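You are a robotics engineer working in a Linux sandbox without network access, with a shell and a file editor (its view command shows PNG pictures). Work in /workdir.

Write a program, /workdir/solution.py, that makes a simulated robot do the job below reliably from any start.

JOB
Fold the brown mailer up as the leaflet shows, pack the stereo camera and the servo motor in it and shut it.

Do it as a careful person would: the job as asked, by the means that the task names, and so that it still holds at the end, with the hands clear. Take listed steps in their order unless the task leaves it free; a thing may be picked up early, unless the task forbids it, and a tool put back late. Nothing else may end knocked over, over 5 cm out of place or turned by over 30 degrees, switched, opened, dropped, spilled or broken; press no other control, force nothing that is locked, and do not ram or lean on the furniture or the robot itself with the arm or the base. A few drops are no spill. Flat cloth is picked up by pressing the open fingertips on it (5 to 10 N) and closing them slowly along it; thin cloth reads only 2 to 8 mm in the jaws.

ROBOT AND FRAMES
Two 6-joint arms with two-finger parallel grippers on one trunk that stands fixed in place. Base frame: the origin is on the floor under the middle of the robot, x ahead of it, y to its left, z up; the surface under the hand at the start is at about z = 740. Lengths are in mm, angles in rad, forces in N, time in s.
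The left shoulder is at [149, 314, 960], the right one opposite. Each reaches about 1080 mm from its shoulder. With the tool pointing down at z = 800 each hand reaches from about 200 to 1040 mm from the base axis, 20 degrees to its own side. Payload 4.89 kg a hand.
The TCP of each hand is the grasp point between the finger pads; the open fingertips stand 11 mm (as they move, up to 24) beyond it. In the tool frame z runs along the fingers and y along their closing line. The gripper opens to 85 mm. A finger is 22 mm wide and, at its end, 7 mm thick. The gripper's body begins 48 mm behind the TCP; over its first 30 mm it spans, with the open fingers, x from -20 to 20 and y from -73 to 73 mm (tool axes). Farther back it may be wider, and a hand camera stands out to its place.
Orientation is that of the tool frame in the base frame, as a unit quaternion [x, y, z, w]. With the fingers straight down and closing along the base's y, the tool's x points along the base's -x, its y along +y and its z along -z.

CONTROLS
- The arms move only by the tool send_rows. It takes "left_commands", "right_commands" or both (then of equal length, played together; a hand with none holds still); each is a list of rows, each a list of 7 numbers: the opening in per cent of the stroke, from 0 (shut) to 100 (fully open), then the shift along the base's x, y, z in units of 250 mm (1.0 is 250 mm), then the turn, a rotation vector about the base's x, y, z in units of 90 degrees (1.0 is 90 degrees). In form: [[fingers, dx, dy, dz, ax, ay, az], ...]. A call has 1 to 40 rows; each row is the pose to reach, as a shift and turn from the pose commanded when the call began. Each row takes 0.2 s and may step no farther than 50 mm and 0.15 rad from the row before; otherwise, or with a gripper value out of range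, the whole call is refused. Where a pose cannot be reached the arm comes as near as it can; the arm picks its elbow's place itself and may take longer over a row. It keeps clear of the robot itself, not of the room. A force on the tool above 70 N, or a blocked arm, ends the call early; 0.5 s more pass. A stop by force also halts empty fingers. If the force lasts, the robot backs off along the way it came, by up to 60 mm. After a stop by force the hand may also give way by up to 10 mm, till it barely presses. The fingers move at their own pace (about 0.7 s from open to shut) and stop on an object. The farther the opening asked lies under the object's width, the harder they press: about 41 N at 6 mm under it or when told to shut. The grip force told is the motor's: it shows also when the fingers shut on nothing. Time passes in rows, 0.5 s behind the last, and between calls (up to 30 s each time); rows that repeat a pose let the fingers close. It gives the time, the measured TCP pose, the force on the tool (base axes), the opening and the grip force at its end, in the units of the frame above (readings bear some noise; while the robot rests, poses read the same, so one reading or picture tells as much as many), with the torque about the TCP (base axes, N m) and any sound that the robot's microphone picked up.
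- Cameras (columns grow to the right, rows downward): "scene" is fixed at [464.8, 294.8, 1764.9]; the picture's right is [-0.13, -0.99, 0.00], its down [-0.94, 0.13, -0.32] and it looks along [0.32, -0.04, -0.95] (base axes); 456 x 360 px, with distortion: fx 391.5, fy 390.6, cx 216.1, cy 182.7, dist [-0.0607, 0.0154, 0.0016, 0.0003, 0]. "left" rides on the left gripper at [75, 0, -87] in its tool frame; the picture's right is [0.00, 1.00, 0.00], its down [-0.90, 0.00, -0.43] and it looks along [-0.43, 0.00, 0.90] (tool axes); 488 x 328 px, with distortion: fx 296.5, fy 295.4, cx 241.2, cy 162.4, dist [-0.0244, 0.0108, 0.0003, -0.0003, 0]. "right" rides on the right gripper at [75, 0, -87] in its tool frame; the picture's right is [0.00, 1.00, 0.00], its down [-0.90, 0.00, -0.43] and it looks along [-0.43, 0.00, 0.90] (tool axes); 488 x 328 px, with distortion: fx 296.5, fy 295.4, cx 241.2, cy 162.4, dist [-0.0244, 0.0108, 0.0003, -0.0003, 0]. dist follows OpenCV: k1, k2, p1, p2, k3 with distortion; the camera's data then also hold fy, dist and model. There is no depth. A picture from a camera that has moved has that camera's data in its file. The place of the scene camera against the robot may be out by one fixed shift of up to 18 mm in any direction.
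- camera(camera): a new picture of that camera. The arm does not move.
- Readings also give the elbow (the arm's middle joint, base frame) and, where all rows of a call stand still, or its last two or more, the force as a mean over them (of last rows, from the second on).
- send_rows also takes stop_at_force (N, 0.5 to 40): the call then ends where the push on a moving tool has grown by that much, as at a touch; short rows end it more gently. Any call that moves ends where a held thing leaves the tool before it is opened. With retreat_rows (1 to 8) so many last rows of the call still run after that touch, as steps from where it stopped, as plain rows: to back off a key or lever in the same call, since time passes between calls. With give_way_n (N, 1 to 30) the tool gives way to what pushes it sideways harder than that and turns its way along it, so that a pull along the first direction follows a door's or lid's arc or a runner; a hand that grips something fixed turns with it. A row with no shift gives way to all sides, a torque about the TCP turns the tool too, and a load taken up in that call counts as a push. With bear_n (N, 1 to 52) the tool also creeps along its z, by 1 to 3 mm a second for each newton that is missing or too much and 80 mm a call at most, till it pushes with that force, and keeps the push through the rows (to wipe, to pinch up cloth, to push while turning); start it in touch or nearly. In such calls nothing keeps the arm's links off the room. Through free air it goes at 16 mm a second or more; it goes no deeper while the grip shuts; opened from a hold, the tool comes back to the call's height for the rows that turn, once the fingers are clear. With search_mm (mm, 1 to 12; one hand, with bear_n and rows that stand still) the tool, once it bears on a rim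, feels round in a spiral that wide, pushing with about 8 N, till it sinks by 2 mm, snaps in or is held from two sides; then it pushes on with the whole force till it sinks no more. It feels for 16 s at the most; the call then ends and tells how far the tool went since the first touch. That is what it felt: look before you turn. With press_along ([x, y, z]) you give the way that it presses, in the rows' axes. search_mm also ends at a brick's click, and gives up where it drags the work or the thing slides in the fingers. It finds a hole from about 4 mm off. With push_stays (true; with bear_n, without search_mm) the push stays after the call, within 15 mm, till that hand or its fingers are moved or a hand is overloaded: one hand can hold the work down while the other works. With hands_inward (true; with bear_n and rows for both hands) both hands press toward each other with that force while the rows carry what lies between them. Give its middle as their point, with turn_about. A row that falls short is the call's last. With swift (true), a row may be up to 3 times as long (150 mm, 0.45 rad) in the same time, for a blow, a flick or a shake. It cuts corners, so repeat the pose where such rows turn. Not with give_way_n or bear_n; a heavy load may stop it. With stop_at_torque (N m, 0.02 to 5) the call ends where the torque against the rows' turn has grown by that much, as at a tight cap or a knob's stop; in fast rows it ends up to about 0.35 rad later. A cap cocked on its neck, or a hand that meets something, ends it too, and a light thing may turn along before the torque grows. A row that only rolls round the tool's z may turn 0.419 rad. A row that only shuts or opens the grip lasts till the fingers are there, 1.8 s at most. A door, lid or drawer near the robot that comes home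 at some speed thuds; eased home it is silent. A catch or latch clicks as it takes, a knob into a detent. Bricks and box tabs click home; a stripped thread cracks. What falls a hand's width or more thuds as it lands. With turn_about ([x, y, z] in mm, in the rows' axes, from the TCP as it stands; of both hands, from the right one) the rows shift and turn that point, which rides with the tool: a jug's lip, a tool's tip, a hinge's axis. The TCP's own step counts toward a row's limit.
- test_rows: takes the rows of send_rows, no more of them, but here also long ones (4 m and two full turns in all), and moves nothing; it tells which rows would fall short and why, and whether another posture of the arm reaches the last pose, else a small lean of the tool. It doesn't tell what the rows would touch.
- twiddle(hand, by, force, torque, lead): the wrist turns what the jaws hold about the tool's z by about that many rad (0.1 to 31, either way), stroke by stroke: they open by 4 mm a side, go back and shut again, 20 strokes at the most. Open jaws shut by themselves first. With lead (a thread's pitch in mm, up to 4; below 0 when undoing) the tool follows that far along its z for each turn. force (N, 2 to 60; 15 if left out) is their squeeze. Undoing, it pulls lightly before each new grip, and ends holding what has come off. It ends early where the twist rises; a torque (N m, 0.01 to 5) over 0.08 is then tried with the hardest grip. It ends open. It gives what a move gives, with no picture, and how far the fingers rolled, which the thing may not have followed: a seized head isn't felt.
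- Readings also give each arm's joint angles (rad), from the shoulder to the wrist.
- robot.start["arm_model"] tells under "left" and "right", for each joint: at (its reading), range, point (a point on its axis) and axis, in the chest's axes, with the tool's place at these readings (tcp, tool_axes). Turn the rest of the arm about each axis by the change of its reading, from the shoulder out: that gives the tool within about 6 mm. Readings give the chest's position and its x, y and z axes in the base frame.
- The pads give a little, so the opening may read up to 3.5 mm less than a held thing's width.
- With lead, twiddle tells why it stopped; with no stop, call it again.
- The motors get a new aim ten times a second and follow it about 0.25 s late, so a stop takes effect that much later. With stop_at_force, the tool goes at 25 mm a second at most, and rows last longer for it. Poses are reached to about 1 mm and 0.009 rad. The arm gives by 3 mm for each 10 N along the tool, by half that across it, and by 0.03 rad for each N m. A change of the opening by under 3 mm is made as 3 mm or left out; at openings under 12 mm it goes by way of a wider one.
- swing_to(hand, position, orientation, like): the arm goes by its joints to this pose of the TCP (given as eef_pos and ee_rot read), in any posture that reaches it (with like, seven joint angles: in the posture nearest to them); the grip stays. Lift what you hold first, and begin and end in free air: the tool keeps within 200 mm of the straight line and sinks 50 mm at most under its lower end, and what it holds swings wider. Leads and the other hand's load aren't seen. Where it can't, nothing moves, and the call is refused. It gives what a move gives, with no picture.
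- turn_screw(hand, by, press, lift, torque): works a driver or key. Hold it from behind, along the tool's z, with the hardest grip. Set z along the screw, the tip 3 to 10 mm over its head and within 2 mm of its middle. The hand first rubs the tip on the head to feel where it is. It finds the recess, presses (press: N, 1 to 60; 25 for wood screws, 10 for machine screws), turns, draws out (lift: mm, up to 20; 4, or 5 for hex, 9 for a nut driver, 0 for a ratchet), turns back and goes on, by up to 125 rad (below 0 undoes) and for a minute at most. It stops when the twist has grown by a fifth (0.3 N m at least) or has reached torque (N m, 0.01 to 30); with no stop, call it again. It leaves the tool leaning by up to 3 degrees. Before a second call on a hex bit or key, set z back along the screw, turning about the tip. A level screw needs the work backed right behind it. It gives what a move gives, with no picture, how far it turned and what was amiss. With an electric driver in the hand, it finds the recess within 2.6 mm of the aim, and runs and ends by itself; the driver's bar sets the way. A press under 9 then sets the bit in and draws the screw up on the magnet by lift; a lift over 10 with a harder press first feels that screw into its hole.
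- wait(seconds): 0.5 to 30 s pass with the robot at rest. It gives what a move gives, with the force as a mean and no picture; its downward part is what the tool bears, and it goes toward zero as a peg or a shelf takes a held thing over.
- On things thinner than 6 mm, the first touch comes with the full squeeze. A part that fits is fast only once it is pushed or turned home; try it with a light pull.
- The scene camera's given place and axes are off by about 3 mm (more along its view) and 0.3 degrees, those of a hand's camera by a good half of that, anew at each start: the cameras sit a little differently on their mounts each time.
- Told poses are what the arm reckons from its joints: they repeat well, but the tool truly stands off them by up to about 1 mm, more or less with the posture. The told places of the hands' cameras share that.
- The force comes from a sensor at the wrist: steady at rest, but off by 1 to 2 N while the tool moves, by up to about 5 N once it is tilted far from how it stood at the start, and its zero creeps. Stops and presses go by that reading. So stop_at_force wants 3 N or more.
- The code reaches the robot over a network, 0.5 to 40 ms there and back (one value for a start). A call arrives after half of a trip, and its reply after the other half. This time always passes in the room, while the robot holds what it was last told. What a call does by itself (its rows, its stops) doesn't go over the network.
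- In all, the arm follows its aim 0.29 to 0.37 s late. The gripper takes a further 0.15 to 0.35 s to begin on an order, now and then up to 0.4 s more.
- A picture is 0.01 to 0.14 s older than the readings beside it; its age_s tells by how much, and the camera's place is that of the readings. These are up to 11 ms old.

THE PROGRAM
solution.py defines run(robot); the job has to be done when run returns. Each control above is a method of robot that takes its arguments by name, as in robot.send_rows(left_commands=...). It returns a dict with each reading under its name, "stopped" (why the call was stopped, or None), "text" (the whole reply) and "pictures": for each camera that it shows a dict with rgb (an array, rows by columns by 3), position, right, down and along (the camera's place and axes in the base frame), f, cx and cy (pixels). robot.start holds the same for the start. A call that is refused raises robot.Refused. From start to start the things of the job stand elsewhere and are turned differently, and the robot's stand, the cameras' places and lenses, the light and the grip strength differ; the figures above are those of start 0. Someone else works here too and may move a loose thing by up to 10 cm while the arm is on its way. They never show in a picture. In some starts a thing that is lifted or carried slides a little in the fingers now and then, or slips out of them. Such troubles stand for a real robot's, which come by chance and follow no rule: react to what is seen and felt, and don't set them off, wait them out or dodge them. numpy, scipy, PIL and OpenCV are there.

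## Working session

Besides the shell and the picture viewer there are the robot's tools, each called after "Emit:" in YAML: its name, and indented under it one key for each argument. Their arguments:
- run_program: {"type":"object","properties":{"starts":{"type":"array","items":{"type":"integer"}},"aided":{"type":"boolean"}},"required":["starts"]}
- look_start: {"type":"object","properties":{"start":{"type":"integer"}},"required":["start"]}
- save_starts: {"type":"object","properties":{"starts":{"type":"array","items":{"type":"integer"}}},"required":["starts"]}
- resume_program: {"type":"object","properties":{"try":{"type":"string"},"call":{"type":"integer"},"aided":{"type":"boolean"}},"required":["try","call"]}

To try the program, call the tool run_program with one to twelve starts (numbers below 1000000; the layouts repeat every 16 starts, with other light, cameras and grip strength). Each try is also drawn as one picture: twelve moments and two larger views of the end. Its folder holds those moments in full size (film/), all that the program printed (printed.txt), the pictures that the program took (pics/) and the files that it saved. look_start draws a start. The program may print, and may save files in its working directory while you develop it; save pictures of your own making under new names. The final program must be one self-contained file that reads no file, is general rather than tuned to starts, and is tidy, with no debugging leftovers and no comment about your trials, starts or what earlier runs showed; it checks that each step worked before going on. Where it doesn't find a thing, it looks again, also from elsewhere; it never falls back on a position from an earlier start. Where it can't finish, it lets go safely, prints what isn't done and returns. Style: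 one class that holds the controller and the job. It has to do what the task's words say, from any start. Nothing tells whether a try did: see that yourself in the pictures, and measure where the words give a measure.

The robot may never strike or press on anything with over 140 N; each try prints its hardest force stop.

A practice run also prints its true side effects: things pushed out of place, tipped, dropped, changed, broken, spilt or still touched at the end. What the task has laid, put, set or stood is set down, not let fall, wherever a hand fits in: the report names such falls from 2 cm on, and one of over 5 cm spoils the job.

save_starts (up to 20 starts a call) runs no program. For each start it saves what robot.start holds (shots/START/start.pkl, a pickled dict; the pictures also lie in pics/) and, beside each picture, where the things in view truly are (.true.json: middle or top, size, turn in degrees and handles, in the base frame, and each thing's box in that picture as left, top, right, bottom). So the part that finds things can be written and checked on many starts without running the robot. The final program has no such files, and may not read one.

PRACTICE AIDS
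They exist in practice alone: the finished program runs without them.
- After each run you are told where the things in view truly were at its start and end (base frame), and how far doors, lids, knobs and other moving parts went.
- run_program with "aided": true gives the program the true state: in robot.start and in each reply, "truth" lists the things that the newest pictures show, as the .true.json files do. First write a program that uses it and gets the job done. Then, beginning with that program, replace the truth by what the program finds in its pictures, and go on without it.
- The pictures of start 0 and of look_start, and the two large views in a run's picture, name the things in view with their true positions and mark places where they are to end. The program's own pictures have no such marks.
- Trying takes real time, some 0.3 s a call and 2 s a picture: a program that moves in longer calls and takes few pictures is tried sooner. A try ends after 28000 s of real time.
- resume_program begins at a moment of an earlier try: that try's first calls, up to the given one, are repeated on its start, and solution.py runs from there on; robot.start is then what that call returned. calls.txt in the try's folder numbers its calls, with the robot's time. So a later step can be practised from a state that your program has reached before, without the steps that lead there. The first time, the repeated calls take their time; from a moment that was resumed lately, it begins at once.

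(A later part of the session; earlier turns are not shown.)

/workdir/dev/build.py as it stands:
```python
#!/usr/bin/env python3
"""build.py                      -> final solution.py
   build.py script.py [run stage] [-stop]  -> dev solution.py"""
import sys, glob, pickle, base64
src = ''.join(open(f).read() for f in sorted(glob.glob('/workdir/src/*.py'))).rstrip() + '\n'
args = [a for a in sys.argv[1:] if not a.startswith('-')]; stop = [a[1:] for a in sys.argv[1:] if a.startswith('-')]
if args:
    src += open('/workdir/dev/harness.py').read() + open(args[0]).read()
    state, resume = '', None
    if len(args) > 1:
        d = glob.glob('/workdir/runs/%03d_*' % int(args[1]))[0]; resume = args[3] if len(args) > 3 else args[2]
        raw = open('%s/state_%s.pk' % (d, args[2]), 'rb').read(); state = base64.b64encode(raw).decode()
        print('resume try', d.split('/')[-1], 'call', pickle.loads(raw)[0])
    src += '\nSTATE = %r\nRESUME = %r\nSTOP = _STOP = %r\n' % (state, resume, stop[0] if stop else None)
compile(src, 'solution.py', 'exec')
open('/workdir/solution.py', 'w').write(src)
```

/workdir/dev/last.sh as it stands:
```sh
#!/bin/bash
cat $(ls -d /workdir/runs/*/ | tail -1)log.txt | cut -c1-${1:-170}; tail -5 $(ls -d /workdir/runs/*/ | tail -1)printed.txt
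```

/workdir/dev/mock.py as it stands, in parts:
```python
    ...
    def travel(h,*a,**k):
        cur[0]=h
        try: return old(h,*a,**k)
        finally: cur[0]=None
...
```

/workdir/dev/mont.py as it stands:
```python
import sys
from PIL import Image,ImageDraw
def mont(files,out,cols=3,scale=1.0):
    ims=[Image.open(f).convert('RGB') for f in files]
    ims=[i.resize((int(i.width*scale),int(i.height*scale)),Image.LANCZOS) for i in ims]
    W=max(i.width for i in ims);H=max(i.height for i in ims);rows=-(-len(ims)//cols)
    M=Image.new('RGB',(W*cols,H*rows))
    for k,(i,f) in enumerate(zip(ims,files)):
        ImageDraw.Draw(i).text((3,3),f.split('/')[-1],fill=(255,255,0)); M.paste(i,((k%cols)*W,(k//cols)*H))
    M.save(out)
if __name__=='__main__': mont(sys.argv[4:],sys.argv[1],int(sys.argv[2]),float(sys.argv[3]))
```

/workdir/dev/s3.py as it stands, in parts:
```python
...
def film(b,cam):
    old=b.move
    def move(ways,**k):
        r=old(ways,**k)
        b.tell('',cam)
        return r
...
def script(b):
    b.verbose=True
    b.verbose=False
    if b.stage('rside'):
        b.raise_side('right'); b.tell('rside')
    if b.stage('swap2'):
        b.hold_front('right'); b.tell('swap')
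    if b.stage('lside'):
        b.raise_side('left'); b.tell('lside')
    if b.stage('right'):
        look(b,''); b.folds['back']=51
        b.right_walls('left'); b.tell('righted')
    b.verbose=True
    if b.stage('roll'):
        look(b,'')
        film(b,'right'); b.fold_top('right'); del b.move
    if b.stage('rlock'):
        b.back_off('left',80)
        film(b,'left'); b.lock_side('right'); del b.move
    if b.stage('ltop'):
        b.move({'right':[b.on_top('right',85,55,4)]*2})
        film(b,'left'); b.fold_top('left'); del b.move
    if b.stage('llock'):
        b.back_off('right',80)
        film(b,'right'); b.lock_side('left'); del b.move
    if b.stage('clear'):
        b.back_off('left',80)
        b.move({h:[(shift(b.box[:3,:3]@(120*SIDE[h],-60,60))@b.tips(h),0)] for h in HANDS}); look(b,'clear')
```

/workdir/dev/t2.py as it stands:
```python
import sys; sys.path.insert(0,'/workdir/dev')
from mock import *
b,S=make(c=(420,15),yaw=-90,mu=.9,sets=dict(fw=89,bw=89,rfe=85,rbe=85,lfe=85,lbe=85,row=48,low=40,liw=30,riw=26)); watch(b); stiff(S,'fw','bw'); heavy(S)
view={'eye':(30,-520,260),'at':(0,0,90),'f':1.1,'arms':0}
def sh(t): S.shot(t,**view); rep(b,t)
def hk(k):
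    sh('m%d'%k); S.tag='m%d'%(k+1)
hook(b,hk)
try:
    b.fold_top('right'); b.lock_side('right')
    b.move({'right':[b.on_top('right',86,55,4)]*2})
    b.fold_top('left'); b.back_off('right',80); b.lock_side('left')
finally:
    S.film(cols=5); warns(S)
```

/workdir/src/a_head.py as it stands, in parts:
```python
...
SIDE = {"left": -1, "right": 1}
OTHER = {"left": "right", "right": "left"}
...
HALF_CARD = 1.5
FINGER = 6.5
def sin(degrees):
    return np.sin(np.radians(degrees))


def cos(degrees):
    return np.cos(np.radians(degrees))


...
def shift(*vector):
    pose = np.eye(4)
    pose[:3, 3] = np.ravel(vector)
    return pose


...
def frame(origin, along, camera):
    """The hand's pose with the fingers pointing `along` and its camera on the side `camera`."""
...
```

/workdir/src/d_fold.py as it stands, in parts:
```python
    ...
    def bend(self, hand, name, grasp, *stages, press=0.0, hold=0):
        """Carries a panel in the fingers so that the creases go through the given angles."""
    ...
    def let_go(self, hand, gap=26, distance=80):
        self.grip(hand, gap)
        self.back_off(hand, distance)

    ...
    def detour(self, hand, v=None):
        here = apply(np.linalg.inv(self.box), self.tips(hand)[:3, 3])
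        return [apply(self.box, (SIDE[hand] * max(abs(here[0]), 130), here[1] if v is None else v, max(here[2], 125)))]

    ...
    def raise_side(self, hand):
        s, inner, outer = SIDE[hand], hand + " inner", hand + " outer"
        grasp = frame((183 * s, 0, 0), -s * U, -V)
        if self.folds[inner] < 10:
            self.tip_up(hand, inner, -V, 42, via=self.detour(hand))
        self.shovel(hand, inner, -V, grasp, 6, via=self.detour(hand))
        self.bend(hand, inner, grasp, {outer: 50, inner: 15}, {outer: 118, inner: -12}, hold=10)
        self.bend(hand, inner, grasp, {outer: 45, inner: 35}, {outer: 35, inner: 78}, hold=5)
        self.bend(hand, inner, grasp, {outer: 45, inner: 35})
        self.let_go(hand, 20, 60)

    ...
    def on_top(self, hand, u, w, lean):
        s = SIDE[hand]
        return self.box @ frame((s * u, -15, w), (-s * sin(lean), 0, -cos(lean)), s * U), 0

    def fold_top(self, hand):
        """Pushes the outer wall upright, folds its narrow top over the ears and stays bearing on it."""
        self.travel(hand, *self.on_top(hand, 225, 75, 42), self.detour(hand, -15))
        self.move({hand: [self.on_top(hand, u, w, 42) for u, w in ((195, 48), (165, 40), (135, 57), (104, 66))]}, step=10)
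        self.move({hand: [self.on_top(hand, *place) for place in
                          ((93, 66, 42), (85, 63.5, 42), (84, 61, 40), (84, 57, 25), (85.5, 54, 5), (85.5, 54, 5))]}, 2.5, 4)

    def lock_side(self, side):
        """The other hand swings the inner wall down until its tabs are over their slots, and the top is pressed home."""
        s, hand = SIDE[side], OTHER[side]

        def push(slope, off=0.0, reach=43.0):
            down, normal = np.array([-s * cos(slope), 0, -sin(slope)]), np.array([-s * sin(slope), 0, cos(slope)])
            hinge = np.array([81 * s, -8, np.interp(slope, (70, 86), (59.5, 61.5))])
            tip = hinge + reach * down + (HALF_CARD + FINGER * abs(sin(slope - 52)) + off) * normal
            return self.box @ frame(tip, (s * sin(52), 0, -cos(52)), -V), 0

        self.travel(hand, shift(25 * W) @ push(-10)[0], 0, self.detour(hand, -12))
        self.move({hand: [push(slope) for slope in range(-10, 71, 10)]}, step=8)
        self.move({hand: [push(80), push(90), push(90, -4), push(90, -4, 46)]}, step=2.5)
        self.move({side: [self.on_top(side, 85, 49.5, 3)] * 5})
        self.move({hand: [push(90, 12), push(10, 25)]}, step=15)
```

```bash
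cd /workdir; python - <<'E'
p='/workdir/src/d_fold.py'; s=open(p).read()
s=s.replace("self.on_top(hand, 225, 75, 42)","self.on_top(hand, 205, 70, 42)")
s=s.replace("((195, 48), (165, 40), (135, 57), (104, 66))]}, step=10)","((162, 30), (144, 41), (129, 52), (112, 60))]}, step=10)")
s=s.replace("((93, 66, 42), (85, 63.5, 42), (84, 61, 40), (84, 57, 25), (85.5, 54, 5), (85.5, 54, 5))","((94, 63, 42), (87, 61, 42), (84.5, 58.5, 40), (85, 56, 25), (86, 54, 5), (86, 54, 5))")
s=s.replace("self.on_top(side, 85, 49.5, 3)","self.on_top(side, 86, 49.5, 3)")
open(p,'w').write(s)
E
sed -i 's/85,55,4/86,55,4/' dev/s3.py dev/t2.py; python dev/t2.py | cut -c1-150 | sed -e 's/[rl][fb]e[0-9]* //g' | grep  '^m[2356] \|^m1[1256] '; python dev/build.py dev/s3.py 23 rside
```

```text
m2 fw89 bw89 riw29 rwt6 row75 liw30 low38 | d [ 0. -0.] -0.0 z-0.2 r[1. 0. 2.] g0
m3 fw89 bw89 riw26 rwt87 row88 liw30 low38 | d [ 0. -0.] -0.0 z-0.2 r[ 1.  2. 20.] g0
m5 fw89 bw89 riw70 rwt87 row88 liw30 low38 | d [ 0. -0.] 0.0 z-0.2 l[-1.  0.  2.] g0 r[ 1.  2. 21.] g0
m6 fw89 bw89 riw91 rwt91 row89 liw30 low38 | d [ 0. -0.] -0.0 z-0.2 l[-5. -0.  4.] g0 r[-5.  2. 21.] g0
m11 fw89 bw89 riw90 rwt90 row89 liw32 lwt6 low75 | d [ 0. -0.] -0.0 z-0.2 l[-1.  0. -0.] g0 r[-6.  2. 18.] g0
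m12 fw89 bw89 riw90 rwt90 row89 liw30 lwt85 low90 | d [ 0. -0.] -0.0 z-0.3 l[-0.  0. 21.] g0 r[-4.  3. 17.] g0
m15 fw89 bw89 riw90 rwt90 row90 liw73 lwt85 low90 | d [ 0. -0.] -0.0 z-0.3 l[-1.  1. 20.] g0 r[2. 0. 1.] g0
m16 fw89 bw89 riw90 rwt90 row90 liw90 lwt91 low90 | d [ 0. -0.] -0.0 z-0.3 l[-2.  1. 20.] g0 r[7. 1. 2.] g0
resume try 023_start11 call 108
```

Emit:
resume_program:
  try: "023_start11"
  call: 108
  aided: true

```text
start 11: the program ran to its end; ended at 372 s after 47 calls; force stops 0; side effects: parts mailer left front ear is still touched; parts mailer left back ear is still touched; parts mailer right inner is still touched; parts mailer lid is still touched; parts mailer left dust is still touched; picture: runs/031_start11/film.png
truly, at the start (base frame, mm): brown mailer middle [726.0, 93.0, 741.0], turned -52.0 degrees; stereo camera middle [968.0, -101.0, 750.0], turned -35.0 degrees; brown mailer inside top [730.0, 95.0, 743.0], turned -52.0 degrees; servo motor middle [513.0, 191.0, 749.0], turned 97.0 degrees; brown mailer left inner wall middle [613.0, 236.0, 741.0], turned to 0.0 degrees (shut 90.0, open 0.0); brown mailer left wall top middle [633.0, 211.0, 741.0], turned to 0.0 degrees (shut 90.0, open 0.0); mailer leaflet middle [787.0, -260.0, 873.0], turned 180.0 degrees; stapler arm middle [309.0, -340.0, 781.0], turned to -0.0 degrees (shut 0.0, open 9.0); brown mailer left outer wall middle [653.0, 185.0, 741.0], turned to -0.0 degrees (shut 90.0, open 0.0); brown mailer left front ear middle [595.0, 127.0, 741.0], turned to -0.0 degrees (shut 90.0, open 0.0); brown mailer left back ear middle [723.0, 229.0, 741.0], turned to 0.0 degrees (shut 90.0, open 0.0); stapler middle [310.0, -340.0, 756.0], turned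 160.0 degrees; brown mailer right front ear middle [730.0, -44.0, 741.0], turned to -0.0 degrees (shut 90.0, open 0.0); brown mailer left lid wing middle [795.0, 273.0, 741.0], turned to 0.0 degrees (shut 90.0, open 0.0); brown mailer front wall middle [661.0, 41.0, 741.0], turned to 0.0 degrees (shut 90.0, open 0.0); wiring chart middle [790.0, -466.0, 880.0], turned 0.0 degrees
truly, at the end (base frame, mm): brown mailer middle [413.0, 9.0, 742.0], turned -90.0 degrees; stereo camera middle [968.0, -101.0, 750.0], turned -35.0 degrees; servo motor middle [245.0, 10.0, 749.0], turned 180.0 degrees; brown mailer right wall top middle [412.0, -94.0, 804.0], turned to 1.3 degrees (shut 90.0, open 0.0); brown mailer right inner wall middle [412.0, -92.0, 836.0], turned to 20.1 degrees (shut 90.0, open 0.0); brown mailer left front ear middle [384.0, 96.0, 769.0], turned to 86.2 degrees (shut 90.0, open 0.0); brown mailer left back ear middle [443.0, 95.0, 769.0], turned to 87.1 degrees (shut 90.0, open 0.0); brown mailer left outer wall middle [414.0, 122.0, 759.0], turned to 36.6 degrees (shut 90.0, open 0.0); brown mailer left wall top middle [414.0, 148.0, 778.0], turned to 1.3 degrees (shut 90.0, open 0.0); brown mailer right outer wall middle [412.0, -86.0, 772.0], turned to 75.1 degrees (shut 90.0, open 0.0); brown mailer left inner wall middle [414.0, 161.0, 807.0], turned to 32.1 degrees (shut 90.0, open 0.0); brown mailer right front ear middle [382.0, -76.0, 771.0], turned to 88.7 degrees (shut 90.0, open 0.0); brown mailer left lid wing middle [468.0, 109.0, 853.0], turned to -0.0 degrees (shut 90.0, open 0.0); brown mailer right back ear middle [441.0, -76.0, 771.0], turned to 88.9 degrees (shut 90.0, open 0.0); brown mailer right lid wing middle [466.0, -89.0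, 856.0], turned to 0.1 degrees (shut 90.0, open 0.0); brown mailer front wall middle [359.0, 10.0, 772.0], turned to 91.0 degrees (shut 90.0, open 0.0)
truly, parts that move: brown mailer left inner wall turns from 90 (shut) to 0 (open) degrees: 0 at the start, 0 to 44 on the way, 32.1 at the end; brown mailer left wall top turns from 90 (shut) to 0 (open) degrees: 0 at the start, 0 to 6.9 on the way, 1.3 at the end; stapler arm turns from 0 (shut) to 9 (open) degrees: -0 at the start, -0 to -0 on the way, -0 at the end; brown mailer left outer wall turns from 90 (shut) to 0 (open) degrees: -0 at the start, -0 to 90.6 on the way, 36.6 at the end; brown mailer left front ear turns from 90 (shut) to 0 (open) degrees: -0 at the start, -0 to 91 on the way, 86.2 at the end; brown mailer left back ear turns from 90 (shut) to 0 (open) degrees: 0 at the start, 0 to 90.8 on the way, 87.1 at the end; brown mailer right front ear turns from 90 (shut) to 0 (open) degrees: -0 at the start, -0 to 139 on the way, 88.7 at the end; brown mailer left lid wing turns from 90 (shut) to 0 (open) degrees: 0 at the start, 0 to 0.5 on the way, -0 at the end
```

```bash
cd /workdir; dev/last.sh 200 | grep -v '^   m' | sed -e 's/[rl][fb]e[0-9]* //g'
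```

```text
== rside call 108 t 271
   [119] stopped in row 8 (right hand): the held thing left the tool; the commanded pose is now the measured one
  T rside f67 li31 ri20 ro49 | d [ 1. -1.] 0 z742 tilt0  L[ 2. -2. -0.] g2.8/21 R[ 2.  2. -0.] g19.9/0
== swap2 call 123 t 310
  T swap b53 f67 li31 ri20 ro49 | d [ 1. -1.] 0 z742 tilt0  L[ 2. -2. -1.] g26.0/0 R[ 1. -2. 10.] g3.1/21
== lside call 131 t 323
   [136] stopped in row 16 (left hand): the held thing left the tool; the commanded pose is now the measured one
  T lside f67 li32 lo44 ri20 ro49 | d [ 1. -1.] 0 z742 tilt1  R[ 1. -0.  3.] g2.8/21
== right call 140 t 351
  T  f67 li32 lo44 ri20 ro49 | d [ 1. -1.] 0 z742 tilt1  R[ 1. -0.  3.] g2.8/21
  T righted b91 f90 li32 lo36 ri20 | d [2. 0.] 0 z742 tilt0  L[ 0. -2. 15.] g14.0/0 R[ 1.  1. -0.] g26.0/0
== roll call 150 t 367
  T  b91 f90 li32 lo36 ri20 | d [2. 0.] 0 z742 tilt0  L[ 0. -2. 15.] g14.0/0 R[ 1.  1. -0.] g26.0/0
  T  b91 f90 li32 lo36 l-3 ri20 ro49 | d [0. 1.] 0 z742 tilt0  L[ 1. -2. 15.] g14.0/0 R[2. 2. 1.] g0.0/21
  T  f91 li32 lo36 ri20 ro75 | d [0. 1.] 0 z742 tilt1  L[ 2. -1. 14.] g14.0/0 R[3. 2. 0.] g0.0/21
Traceback (most recent call last):
  File "solution.py", line 507, in run
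    script(b)
    ~~~~~~^^^
  File "solution.py", line 537, in script
    film(b,'right'); b.fold_top('right'); del b.move
                     ~~~~~~~~~~^^^^^^^^^
  File "solution.py", line 414, in fold_top
    self.move({hand: [self.on_top(hand, *place) for place in
    ~~~~~~~~~^^^^^^^^^^^^^^^^^^^^^^^^^^^^^^^^^^^^^^^^^^^^^^^
TypeError: film.<locals>.move() takes 1 positional argument but 3 were given
```

```bash
cd /workdir; python - <<'E'
p='/workdir/src/d_fold.py'; s=open(p).read()
i=s.index("        self.bend(hand, inner, grasp, {outer: 50, inner: 15}"); j=s.index("        self.let_go(hand, 20, 60)")
s=s[:i]+'''        self.bend(hand, inner, grasp, {outer: 15, inner: 78}, hold=5)
        self.bend(hand, inner, grasp, {outer: 50, inner: 30}, {outer: 89, inner: 15}, hold=10)
        self.bend(hand, inner, grasp, {outer: 42, inner: 30})
'''+s[j:]
open(p,'w').write(s)
E
sed -i 's/def move(ways,\*\*k):/def move(ways,*a,**k):/; s/r=old(ways,\*\*k)/r=old(ways,*a,**k)/' dev/s3.py; python dev/build.py dev/s3.py 23 rside
```

```text
resume try 023_start11 call 108
```

Emit:
resume_program:
  try: "023_start11"
  call: 108
  aided: true

```text
start 11: the program ran to its end; ended at 422 s after 79 calls; force stops 0; side effects: none; picture: runs/032_start11/film.png
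truly, at the start (base frame, mm): brown mailer middle [726.0, 93.0, 741.0], turned -52.0 degrees; stereo camera middle [968.0, -101.0, 750.0], turned -35.0 degrees; brown mailer inside top [730.0, 95.0, 743.0], turned -52.0 degrees; servo motor middle [513.0, 191.0, 749.0], turned 97.0 degrees; brown mailer left inner wall middle [613.0, 236.0, 741.0], turned to 0.0 degrees (shut 90.0, open 0.0); brown mailer left wall top middle [633.0, 211.0, 741.0], turned to 0.0 degrees (shut 90.0, open 0.0); mailer leaflet middle [787.0, -260.0, 873.0], turned 180.0 degrees; stapler arm middle [309.0, -340.0, 781.0], turned to -0.0 degrees (shut 0.0, open 9.0); brown mailer left outer wall middle [653.0, 185.0, 741.0], turned to -0.0 degrees (shut 90.0, open 0.0); brown mailer left front ear middle [595.0, 127.0, 741.0], turned to -0.0 degrees (shut 90.0, open 0.0); brown mailer left back ear middle [723.0, 229.0, 741.0], turned to 0.0 degrees (shut 90.0, open 0.0); stapler middle [310.0, -340.0, 756.0], turned 160.0 degrees; brown mailer right front ear middle [730.0, -44.0, 741.0], turned to -0.0 degrees (shut 90.0, open 0.0); brown mailer left lid wing middle [795.0, 273.0, 741.0], turned to 0.0 degrees (shut 90.0, open 0.0); brown mailer front wall middle [661.0, 41.0, 741.0], turned to 0.0 degrees (shut 90.0, open 0.0); wiring chart middle [790.0, -466.0, 880.0], turned 0.0 degrees
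truly, at the end (base frame, mm): brown mailer middle [417.0, 12.0, 741.0], turned -88.0 degrees; stereo camera middle [968.0, -101.0, 750.0], turned -35.0 degrees; brown mailer inside top [421.0, 12.0, 743.0], turned -88.0 degrees; servo motor middle [245.0, 10.0, 749.0], turned 180.0 degrees; brown mailer right inner wall middle [421.0, -94.0, 808.0], turned to 49.2 degrees (shut 90.0, open 0.0); brown mailer right front ear middle [378.0, -81.0, 776.0], turned to 74.8 degrees (shut 90.0, open 0.0); brown mailer right wall top middle [422.0, -117.0, 787.0], turned to 48.1 degrees (shut 90.0, open 0.0); brown mailer right outer wall middle [421.0, -97.0, 763.0], turned to 45.9 degrees (shut 90.0, open 0.0); brown mailer front wall middle [353.0, 9.0, 769.0], turned to 69.7 degrees (shut 90.0, open 0.0); brown mailer right back ear middle [464.0, -76.0, 776.0], turned to 76.9 degrees (shut 90.0, open 0.0); brown mailer right lid wing middle [519.0, -82.0, 844.0], turned to -1.4 degrees (shut 90.0, open 0.0); brown mailer left inner wall middle [413.0, 112.0, 810.0], turned to 45.6 degrees (shut 90.0, open 0.0); brown mailer left wall top middle [411.0, 137.0, 790.0], turned to 50.5 degrees (shut 90.0, open 0.0); brown mailer lid middle [515.0, 16.0, 844.0], turned to -0.8 degrees (shut 90.0, open 0.0); brown mailer left front ear middle [371.0, 102.0, 776.0], turned to 74.1 degrees (shut 90.0, open 0.0); brown mailer back wall middle [482.0, 15.0, 769.0], turned to 67.1 degrees (shut 90.0, open 0.0)
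truly, parts that move: brown mailer left inner wall turns from 90 (shut) to 0 (open) degrees: 0 at the start, 0 to 81.4 on the way, 45.6 at the end; brown mailer left wall top turns from 90 (shut) to 0 (open) degrees: 0 at the start, 0 to 87.1 on the way, 50.5 at the end; stapler arm turns from 0 (shut) to 9 (open) degrees: -0 at the start, -0 to -0 on the way, -0 at the end; brown mailer left outer wall turns from 90 (shut) to 0 (open) degrees: -0 at the start, -0 to 90.5 on the way, 50.3 at the end; brown mailer left front ear turns from 90 (shut) to 0 (open) degrees: -0 at the start, -0 to 92.7 on the way, 74.1 at the end; brown mailer left back ear turns from 90 (shut) to 0 (open) degrees: 0 at the start, 0 to 92.6 on the way, 76.3 at the end; brown mailer right front ear turns from 90 (shut) to 0 (open) degrees: -0 at the start, -0 to 92.5 on the way, 74.8 at the end; brown mailer left lid wing turns from 90 (shut) to 0 (open) degrees: 0 at the start, -1.7 to 0.5 on the way, -1.4 at the end
```

```bash
cd /workdir; dev/last.sh 200 | grep -v '^   m' | sed -e 's/[rl][b]e[0-9]* //g'
```

```text
== rside call 108 t 271
  T rside b53 f67 lfe65 li31 rfe74 ri24 ro40 | d [ 1. -1.] 0 z742 tilt0  L[ 2. -2. -0.] g2.8/21
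== swap2 call 123 t 309
  T swap b54 f67 lfe65 li31 rfe74 ri24 ro40 | d [ 0. -1.] 0 z741 tilt0  L[ 2. -2. -1.] g26.0/0 R[0. 0. 8.] g3.1/21
== lside call 130 t 321
   [136] stopped in row 8 (left hand): the held thing left the tool; the commanded pose is now the measured one
  T lside f67 lfe74 li31 lo33 rfe74 ri24 ro40 | d [ 1. -1.] 0 z742 tilt0  L[ 0. -1. -1.] g19.9/0 R[0. 2. 1.] g2.8/21
== right call 139 t 345
  T  f67 lfe74 li31 lo33 rfe74 ri24 ro40 | d [ 1. -1.] 0 z742 tilt0  L[ 0. -1. -1.] g19.9/0 R[0. 2. 1.] g2.8/21
  T righted b91 f87 lfe77 li31 lo24 l-3 rfe81 ri24 | d [1. 1.] 2 z742 tilt0  L[-1. -1. 13.] g12.9/0 R[1. 2. 1.] g26.0/0
== roll call 148 t 361
  T  b91 f87 lfe77 li31 lo24 l-3 rfe81 ri24 | d [1. 1.] 2 z741 tilt0  L[-1. -1. 13.] g12.9/0 R[1. 2. 1.] g26.0/0
  T  b91 f87 lfe77 li31 lo24 l-3 ri24 ro36 | d [0. 0.] 0 z742 tilt0  L[-1. -2. 13.] g12.9/0 R[1. 2. 0.] g0.0/21
  T  b91 lfe77 li31 lo24 rfe87 ri24 ro75 | d [0. 0.] 0 z742 tilt1  L[-1. -1. 13.] g12.9/0 R[ 3.  3. -0.] g0.0/16
  T  b91 lfe79 li31 lo25 rfe89 ri26 ro89 rt70 | d [-2.   0.1] -1 z741 tilt0  L[-0. -1. 12.] g12.9/0 R[-0. -3. 15.] g0.0/16
== rlock call 155 t 372
  T  b81 f81 lfe74 lo25 rfe89 ri25 ro88 rt79 | d [-2.   1.1] -1 z741 tilt0  L[ 0. -3. -2.] g0.0/21 R[ 1. -3. 13.] g0.0/16
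  T  b82 f82 lfe74 lo25 rfe89 ri75 ro88 rt82 | d [-2.   1.1] -1 z742 tilt1  L[-3. -2. -1.] g0.0/21 R[ 0. -0. 11.] g0.0/16
  T  b82 f82 lfe74 lo26 rfe89 ri85 ro88 rt81 | d [5.  0.8] -1 z741 tilt0  L[-12.  -3.  10.] g0.0/21 R[ 7. -1. 14.] g0.0/16
  T  b82 f82 lfe74 lo26 rfe89 ri85 ro88 rt81 | d [5.  0.8] -1 z741 tilt0  L[-12.  -2.   9.] g0.0/21 R[ 9. -3. 24.] g0.0/15
  T  b82 f82 lfe74 lo26 rfe90 ri85 ro89 rt81 | d [5.1 1.8] -1 z741 tilt0  L[ 1. -3. -2.] g0.0/22 R[ 6. -2. 23.] g0.0/16
== ltop call 166 t 388
  T  b82 f82 lfe74 li31 lo26 rfe90 ri83 ro89 rt82 | d [4.  0.9] -1 z741 tilt0  L[ 1. -3. -2.] g0.0/21 R[ 3. -0. 12.] g0.0/16
  T  b83 f83 lfe85 li31 lo72 rfe90 ri82 ro89 rt83 | d [4.  0.9] -1 z741 tilt0  L[-1. -3. -2.] g0.0/16 R[ 3.  0. 10.] g0.0/16
  T  f83 lfe89 li33 lo88 lt84 rfe92 ri49 ro90 rt81 | d [5.1 1.8] -1 z741 tilt0  L[ 0. -4. 16.] g0.0/16 R[ 1.  1. 10.] g0.0/16
== llock call 173 t 403
  T  b83 f83 lfe89 li33 lo88 lt84 rfe80 ri49 | d [5.1 1.8] -1 z742 tilt0  L[-0. -4. 16.] g0.0/15 R[1. 2. 1.] g0.0/21
  T  b83 f83 lfe89 li72 lo88 lt87 rfe80 ri49 ro49 | d [4.1 1.9] -1 z742 tilt1  L[-1. -3. 15.] g0.0/16 R[4. 3. 2.] g0.0/21
  T  b83 f83 lfe89 li78 lo88 lt86 rfe80 ri49 ro49 | d [-2.9  4.1] 0 z741 tilt0  L[-10.  -1.  16.] g0.0/16 R[21.  2. 12.] g0.0/21
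  T  b83 f83 lfe89 li78 lo88 lt86 rfe80 ri49 ro49 | d [-2.9  4.1] 0 z741 tilt0  L[-14.  -2.  30.] g0.0/16 R[21.  3. 11.] g0.0/21
  T  b83 f83 lfe92 li81 lo90 lt83 rfe79 ri49 | d [-2.9  4.1] 0 z741 tilt0  L[-8. -2. 30.] g0.0/16 R[1. 2. 1.] g0.0/22
== clear call 184 t 419
  T clear b67 f69 lfe74 li45 lt50 rfe74 ri49 ro45 | d [-1.9  4.1] 0 z741 tilt0  R[1. 1. 0.] g0.0/21
== end call 187 t 422
```

```bash
cd /workdir; python - <<'E'
p='/workdir/src/d_fold.py'; s=open(p).read()
i=s.index("    def fold_top(self, hand):")
s=s[:i]+'''    def fold_top(self, hand):
        """Pushes the outer wall upright, folds its narrow top half over the ears and stays bearing on it."""
        self.travel(hand, *self.on_top(hand, 205, 70, 42), self.detour(hand, -15))
        self.move({hand: [self.on_top(hand, u, w, 42) for u, w in ((165, 25), (144, 41), (129, 52), (112, 60))]}, step=10)
        self.move({hand: [self.on_top(hand, *place) for place in
                          ((94, 63, 42), (87, 61, 42), (84.5, 58, 40), (84, 56, 33), (84, 56, 33))]}, 2.5, 4)

    def lock_side(self, side):
        """The other hand swings the inner wall down until its tabs are over their slots; then the top is pressed home."""
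        s, hand = SIDE[side], OTHER[side]

        def push(slope, off=0.0, rise=0.0):
            down, normal = np.array([-s * cos(slope), 0, -sin(slope)]), np.array([-s * sin(slope), 0, cos(slope)])
            tip = (81.5 * s, -5, 60 + rise) + 47 * down + (HALF_CARD + FINGER * abs(sin(slope - 48)) + off) * normal
            return self.box @ frame(tip, (s * sin(48), 0, -cos(48)), -V), 0

        self.travel(hand, shift(25 * W) @ push(-25)[0], 0, self.detour(hand, -12))
        self.move({hand: [push(slope) for slope in range(-25, 60, 10)]}, step=8)
        self.move({hand: [push(65, 0, 2), push(78, 0, 5), push(90, 0, 6), push(90, -3, 6), push(90, -3, 6)]}, step=2.5)
        self.move({side: [self.on_top(side, *place) for place in ((84, 56, 25), (85, 55, 15), (86, 53, 5), (86, 49, 3), (86, 46, 3))]
                   + [self.on_top(side, 86, 46, 3)] * 4,
                   hand: [push(90, -3, rise) for rise in (6, 5, 4, 3, 2, 1, 0)]}, 2.5, 4)
        self.move({hand: [push(90, 12), push(10, 25)]}, step=15)
'''
open(p,'w').write(s)
E
sed -i "s/        b.raise_side('left'); b.tell('lside')/        b.verbose=True; film(b,'left'); b.raise_side('left'); del b.move; b.verbose=False/" dev/s3.py; python dev/t2.py | cut -c1-150 | sed -e 's/[rl][fb]e[0-9]* //g' | grep  '^m[3567] \|^m[0-9]*:'; python dev/build.py dev/s3.py 32 lside
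```

```text
m3 fw89 bw89 riw27 rwt57 row90 liw30 low38 | d [ 0. -0.] -0.0 z-0.2 r[ 0.  2. 24.] g0
m5 fw89 bw89 riw78 rwt67 row90 liw30 low38 | d [ 0. -0.] 0.0 z-0.2 l[-2.  0.  0.] g0 r[ 5.  2. 19.] g0
m6 fw89 bw89 riw91 rwt91 row90 liw30 low38 | d [ 0. -0.] -0.0 z-0.2 l[-6. -0. -1.] g0 r[ 2.  3. 20.] g0
m7 fw89 bw89 riw90 rwt91 row89 liw30 low38 | d [ 0.  -0.1] -0.0 z-0.3 l[-4. -0.  3.] g0 r[ 1.  3. 45.] g0
m5: touch left box tf 5.82
m5: touch left box llw 5.57
m6: hands hull pad 11.98
m7: hands hull pad 10.06
m7: touch right coupler rlw 6.0
m8: hands coupler box 17.95
m8: touch right coupler rlw 5.92
m8: touch left box llw 5.28
m9: touch left box tf 5.69
m10: touch left box llw 5.79
m10: travel left 5.79
m14: travel right 6.77
m15: touch right box rlw 5.35
m16: hands pad hull 12.6
resume try 032_start11 call 130
```

Emit:
resume_program:
  try: "032_start11"
  call: 130
  aided: true

```text
start 11: the program ran to its end; ended at 422 s after 64 calls; force stops 3, the hardest at 85 N; side effects: none; picture: runs/033_start11/film.png
truly, at the start (base frame, mm): brown mailer middle [726.0, 93.0, 741.0], turned -52.0 degrees; stereo camera middle [968.0, -101.0, 750.0], turned -35.0 degrees; brown mailer inside top [730.0, 95.0, 743.0], turned -52.0 degrees; servo motor middle [513.0, 191.0, 749.0], turned 97.0 degrees; brown mailer left inner wall middle [613.0, 236.0, 741.0], turned to 0.0 degrees (shut 90.0, open 0.0); brown mailer left wall top middle [633.0, 211.0, 741.0], turned to 0.0 degrees (shut 90.0, open 0.0); mailer leaflet middle [787.0, -260.0, 873.0], turned 180.0 degrees; stapler arm middle [309.0, -340.0, 781.0], turned to -0.0 degrees (shut 0.0, open 9.0); brown mailer left outer wall middle [653.0, 185.0, 741.0], turned to -0.0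 degrees (shut 90.0, open 0.0); brown mailer left front ear middle [595.0, 127.0, 741.0], turned to -0.0 degrees (shut 90.0, open 0.0); brown mailer left back ear middle [723.0, 229.0, 741.0], turned to 0.0 degrees (shut 90.0, open 0.0); stapler middle [310.0, -340.0, 756.0], turned 160.0 degrees; brown mailer right front ear middle [730.0, -44.0, 741.0], turned to -0.0 degrees (shut 90.0, open 0.0); brown mailer left lid wing middle [795.0, 273.0, 741.0], turned to 0.0 degrees (shut 90.0, open 0.0); brown mailer front wall middle [661.0, 41.0, 741.0], turned to 0.0 degrees (shut 90.0, open 0.0); wiring chart middle [790.0, -466.0, 880.0], turned 0.0 degrees
truly, at the end (base frame, mm): brown mailer middle [419.0, 38.0, 741.0], turned -88.0 degrees; stereo camera middle [968.0, -101.0, 750.0], turned -35.0 degrees; brown mailer inside top [423.0, 38.0, 743.0], turned -88.0 degrees; servo motor middle [245.0, 10.0, 749.0], turned 180.0 degrees; brown mailer right front ear middle [373.0, -55.0, 778.0], turned to 74.2 degrees (shut 90.0, open 0.0); brown mailer right inner wall middle [425.0, -110.0, 813.0], turned to 19.0 degrees (shut 90.0, open 0.0); brown mailer right wall top middle [424.0, -96.0, 784.0], turned to 4.2 degrees (shut 90.0, open 0.0); brown mailer right outer wall middle [423.0, -72.0, 761.0], turned to 42.3 degrees (shut 90.0, open 0.0); brown mailer right back ear middle [473.0, -50.0, 778.0], turned to 76.4 degrees (shut 90.0, open 0.0); brown mailer front wall middle [349.0, 35.0, 766.0], turned to 56.9 degrees (shut 90.0, open 0.0); brown mailer left inner wall middle [415.0, 144.0, 827.0], turned to 41.0 degrees (shut 90.0, open 0.0); brown mailer right lid wing middle [538.0, -56.0, 835.0], turned to -1.0 degrees (shut 90.0, open 0.0); brown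 mailer left wall top middle [414.0, 154.0, 797.0], turned to 7.8 degrees (shut 90.0, open 0.0); brown mailer back wall middle [489.0, 41.0, 766.0], turned to 56.9 degrees (shut 90.0, open 0.0); brown mailer lid middle [534.0, 43.0, 835.0], turned to -0.0 degrees (shut 90.0, open 0.0); brown mailer left front ear middle [366.0, 124.0, 778.0], turned to 81.9 degrees (shut 90.0, open 0.0)
truly, parts that move: brown mailer left inner wall turns from 90 (shut) to 0 (open) degrees: 0 at the start, 0 to 78.4 on the way, 41 at the end; brown mailer left wall top turns from 90 (shut) to 0 (open) degrees: 0 at the start, 0 to 23.9 on the way, 7.8 at the end; stapler arm turns from 0 (shut) to 9 (open) degrees: -0 at the start, -0 to -0 on the way, -0 at the end; brown mailer left outer wall turns from 90 (shut) to 0 (open) degrees: -0 at the start, -0 to 112.8 on the way, 63.1 at the end; brown mailer left front ear turns from 90 (shut) to 0 (open) degrees: -0 at the start, -0 to 147.5 on the way, 81.9 at the end; brown mailer left back ear turns from 90 (shut) to 0 (open) degrees: 0 at the start, 0 to 142.9 on the way, 130.9 at the end; brown mailer right front ear turns from 90 (shut) to 0 (open) degrees: -0 at the start, -0 to 119.8 on the way, 74.2 at the end; brown mailer left lid wing turns from 90 (shut) to 0 (open) degrees: 0 at the start, -1.7 to 0.5 on the way, -1.3 at the end
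```

```bash
cd /workdir; dev/last.sh 200 | grep -v '^   m' | sed -e 's/[rl][b]e[0-9]* //g'; python dev/mont.py pics/m.png 3 1.0 $(ls runs/033*/pics/*left.png | head -8 | tail -6)
```

```text
== lside call 130 t 321
  T  b54 f67 lfe65 li31 rfe74 ri24 ro40 | d [ 0. -1.] 0 z742 tilt0  L[ 0. -2. -2.] g40.0/0 R[0. 0. 7.] g3.1/21
  T  f67 lfe65 li40 lo5 lt4 rfe74 ri24 ro40 | d [0. 0.] 0 z742 tilt0  L[-0. -2. -2.] g40.0/0 R[-0.  1.  5.] g2.8/21
  T  b54 f67 lfe65 li39 lo5 lt4 rfe74 ri24 ro40 | d [ 0. -1.] 0 z742 tilt0  L[ 0. -2. -2.] g6.7/0 R[ 2. -2. 11.] g2.8/21
  T  f68 lfe65 li59 lo18 lt10 rfe74 ri24 ro40 | d [ 1. -1.] 0 z742 tilt0  R[ 2. -1.  6.] g2.8/21
  T  f67 lfe78 li53 lo66 lt8 rfe74 ri24 ro40 | d [ 1. -1.] 0 z741 tilt0  L[-1.  1.  1.] g7.3/3 R[ 3. -1.  7.] g2.8/21
  T  f67 lfe74 li38 lo35 lt3 rfe74 ri24 ro40 | d [ 1. -1.] 0 z741 tilt0  L[ 0. -2. -0.] g5.9/0 R[ 2. -1.  7.] g2.8/21
  T  f67 lfe74 li33 lo34 rfe74 ri24 ro40 | d [ 1. -1.] 0 z742 tilt0  L[ 0. -1. -1.] g19.9/0 R[1. 1. 4.] g2.8/21
  T  f67 lfe74 li32 lo32 rfe74 ri24 ro40 | d [ 1. -1.] 0 z741 tilt0  R[2. 0. 6.] g2.8/21
== right call 146 t 346
  T  f67 lfe74 li32 lo32 rfe74 ri24 ro40 | d [ 1. -1.] 0 z741 tilt0  R[2. 0. 6.] g2.8/21
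  T righted b91 f87 lfe76 li32 lo21 l-3 rfe81 ri24 | d [0. 1.] 2 z742 tilt0  L[-1. -1. 15.] g12.9/0
== roll call 155 t 361
  T  b91 f87 lfe76 li32 lo21 l-3 rfe81 ri24 | d [0. 1.] 2 z741 tilt0  L[-1. -1. 15.] g12.9/0
  T  b91 f87 lfe76 li32 lo21 l-3 ri24 ro35 | d [-0.  0.] 0 z742 tilt0  L[-0. -2. 15.] g12.9/0 R[-0.  2.  1.] g0.0/21
  T  lfe76 li32 lo21 rfe87 ri24 ro75 | d [-0.  0.] 0 z743 tilt1  L[-2. -1. 14.] g12.9/0 R[ 2.  2. -0.] g0.0/16
  T  lfe88 li32 lo24 rfe90 ri24 ro90 rt6 rw-3 | d [-9.9  2.3] -1 z741 tilt0  L[ 0.  0. 10.] g13.7/0 R[ 6.  1. 11.] g0.0/16
== rlock call 162 t 371
  T  b85 f78 rfe90 ri24 ro90 | d [-12.9   2.5] -1 z741 tilt0  L[ 0. -3. -2.] g0.0/21 R[ 4.  1. 10.] g0.0/16
  T  b84 f77 lo25 rfe90 ri24 ro90 | d [-12.9   2.5] -1 z741 tilt0  L[ 0. -3. -2.] g0.0/21 R[ 4.  1. 10.] g0.0/16
  T  b69 f77 lo25 rfe89 ri15 ro90 rt10 | d [-7.9  3.3] -1 z741 tilt0  L[-19.  -2.   1.] g0.0/21 R[15. -1. 11.] g0.0/16
  T  b68 f78 lo25 rfe89 ri6 ro90 rt19 | d [-7.9  3.3] -1 z741 tilt0  L[-20.   0.   9.] g0.0/21 R[18. -7. 48.] g0.0/16
  T  b68 f74 rfe119 ri18 ro96 rt13 | d [-7.9  3.3] -1 z741 tilt0  L[ 1. -3. -2.] g0.0/21 R[-1. -7. 44.] g0.0/16
== ltop call 173 t 390
  T  b67 f72 lfe74 li32 lo25 rfe106 ri20 ro95 rt8 | d [-7.9  3.3] -1 z741 tilt0  L[ 0. -2. -2.] g0.0/21 R[ 1. -3. 23.] g0.0/16
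  T  b67 f71 lfe87 li32 lo83 rfe107 ri20 ro95 rt8 | d [-7.9  3.3] -1 z742 tilt1  L[-1. -3. -2.] g0.0/20 R[ 0. -2. 23.] g0.0/16
  T  b62 f65 lfe147 li32 lo107 lt7 rfe103 ri20 ro95 rt7 | d [-7.9  4.3] -2 z741 tilt0  L[-3. -1.  3.] g0.0/16 R[-0. -1. 22.] g0.0/16
== llock call 180 t 404
  T  b55 f57 lfe128 li32 lo106 lt3 rfe74 ri22 ro54 | d [-4.9  4.2] -1 z741 tilt0  L[-1. -3.  4.] g0.0/16 R[1. 2. 0.] g0.0/21
  T  b59 f55 lfe145 li78 lo112 lt12 rfe74 ro52 rt6 | d [-18.8   6.7] -1 z741 tilt0  L[-6. -2.  3.] g0.0/16 R[28.  1. 61.] g0.0/20
   [186] stops so far: 1, the hardest at 71 N | stopped in row 2 (right hand): the force on the tool passed its limit at 71 N (the readings are from after the stop); the commanded pose is now the meas
  T  b57 f53 lfe135 li69 lo108 lt21 rfe74 ro52 rt6 | d [-16.7   7.6] -1 z741 tilt0  L[-2. -3.  2.] g0.0/16 R[ 4.  1. 13.] g0.0/21
   [188] stops so far: 2, the hardest at 77 N | stopped in row 14 (right hand): the force on the tool passed its limit at 77 N (the readings are from after the stop); the commanded pose is now the mea
  T  b58 f56 lfe136 li67 lo108 lt23 rfe74 ro51 rt6 | d [-26.7   8.9] 0 z741 tilt0  L[-2. -2.  8.] g0.0/16 R[ 4. -2. 16.] g0.0/20
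   [190] stops so far: 3, the hardest at 85 N | stopped in row 4 (right hand): the force on the tool passed its limit at 85 N (the readings are from after the stop); the commanded pose is now the meas
  T  b57 f56 lfe134 li68 lo108 lt23 rfe74 ri22 ro51 rt6 | d [-29.7   9. ] 0 z741 tilt0  L[-0. -1.  2.] g0.0/16 R[ 2. -0. 11.] g0.0/21
== clear call 191 t 419
   [192] stops so far: 3, the hardest at 85 N
   [193] stops so far: 3, the hardest at 85 N
  T clear b56 f56 lfe81 li41 lt7 rfe74 ri19 ro42 rt4 | d [-26.8   6.9] 0 z741 tilt0  R[ 1.  2. -0.] g0.0/21
== end call 194 t 422
```

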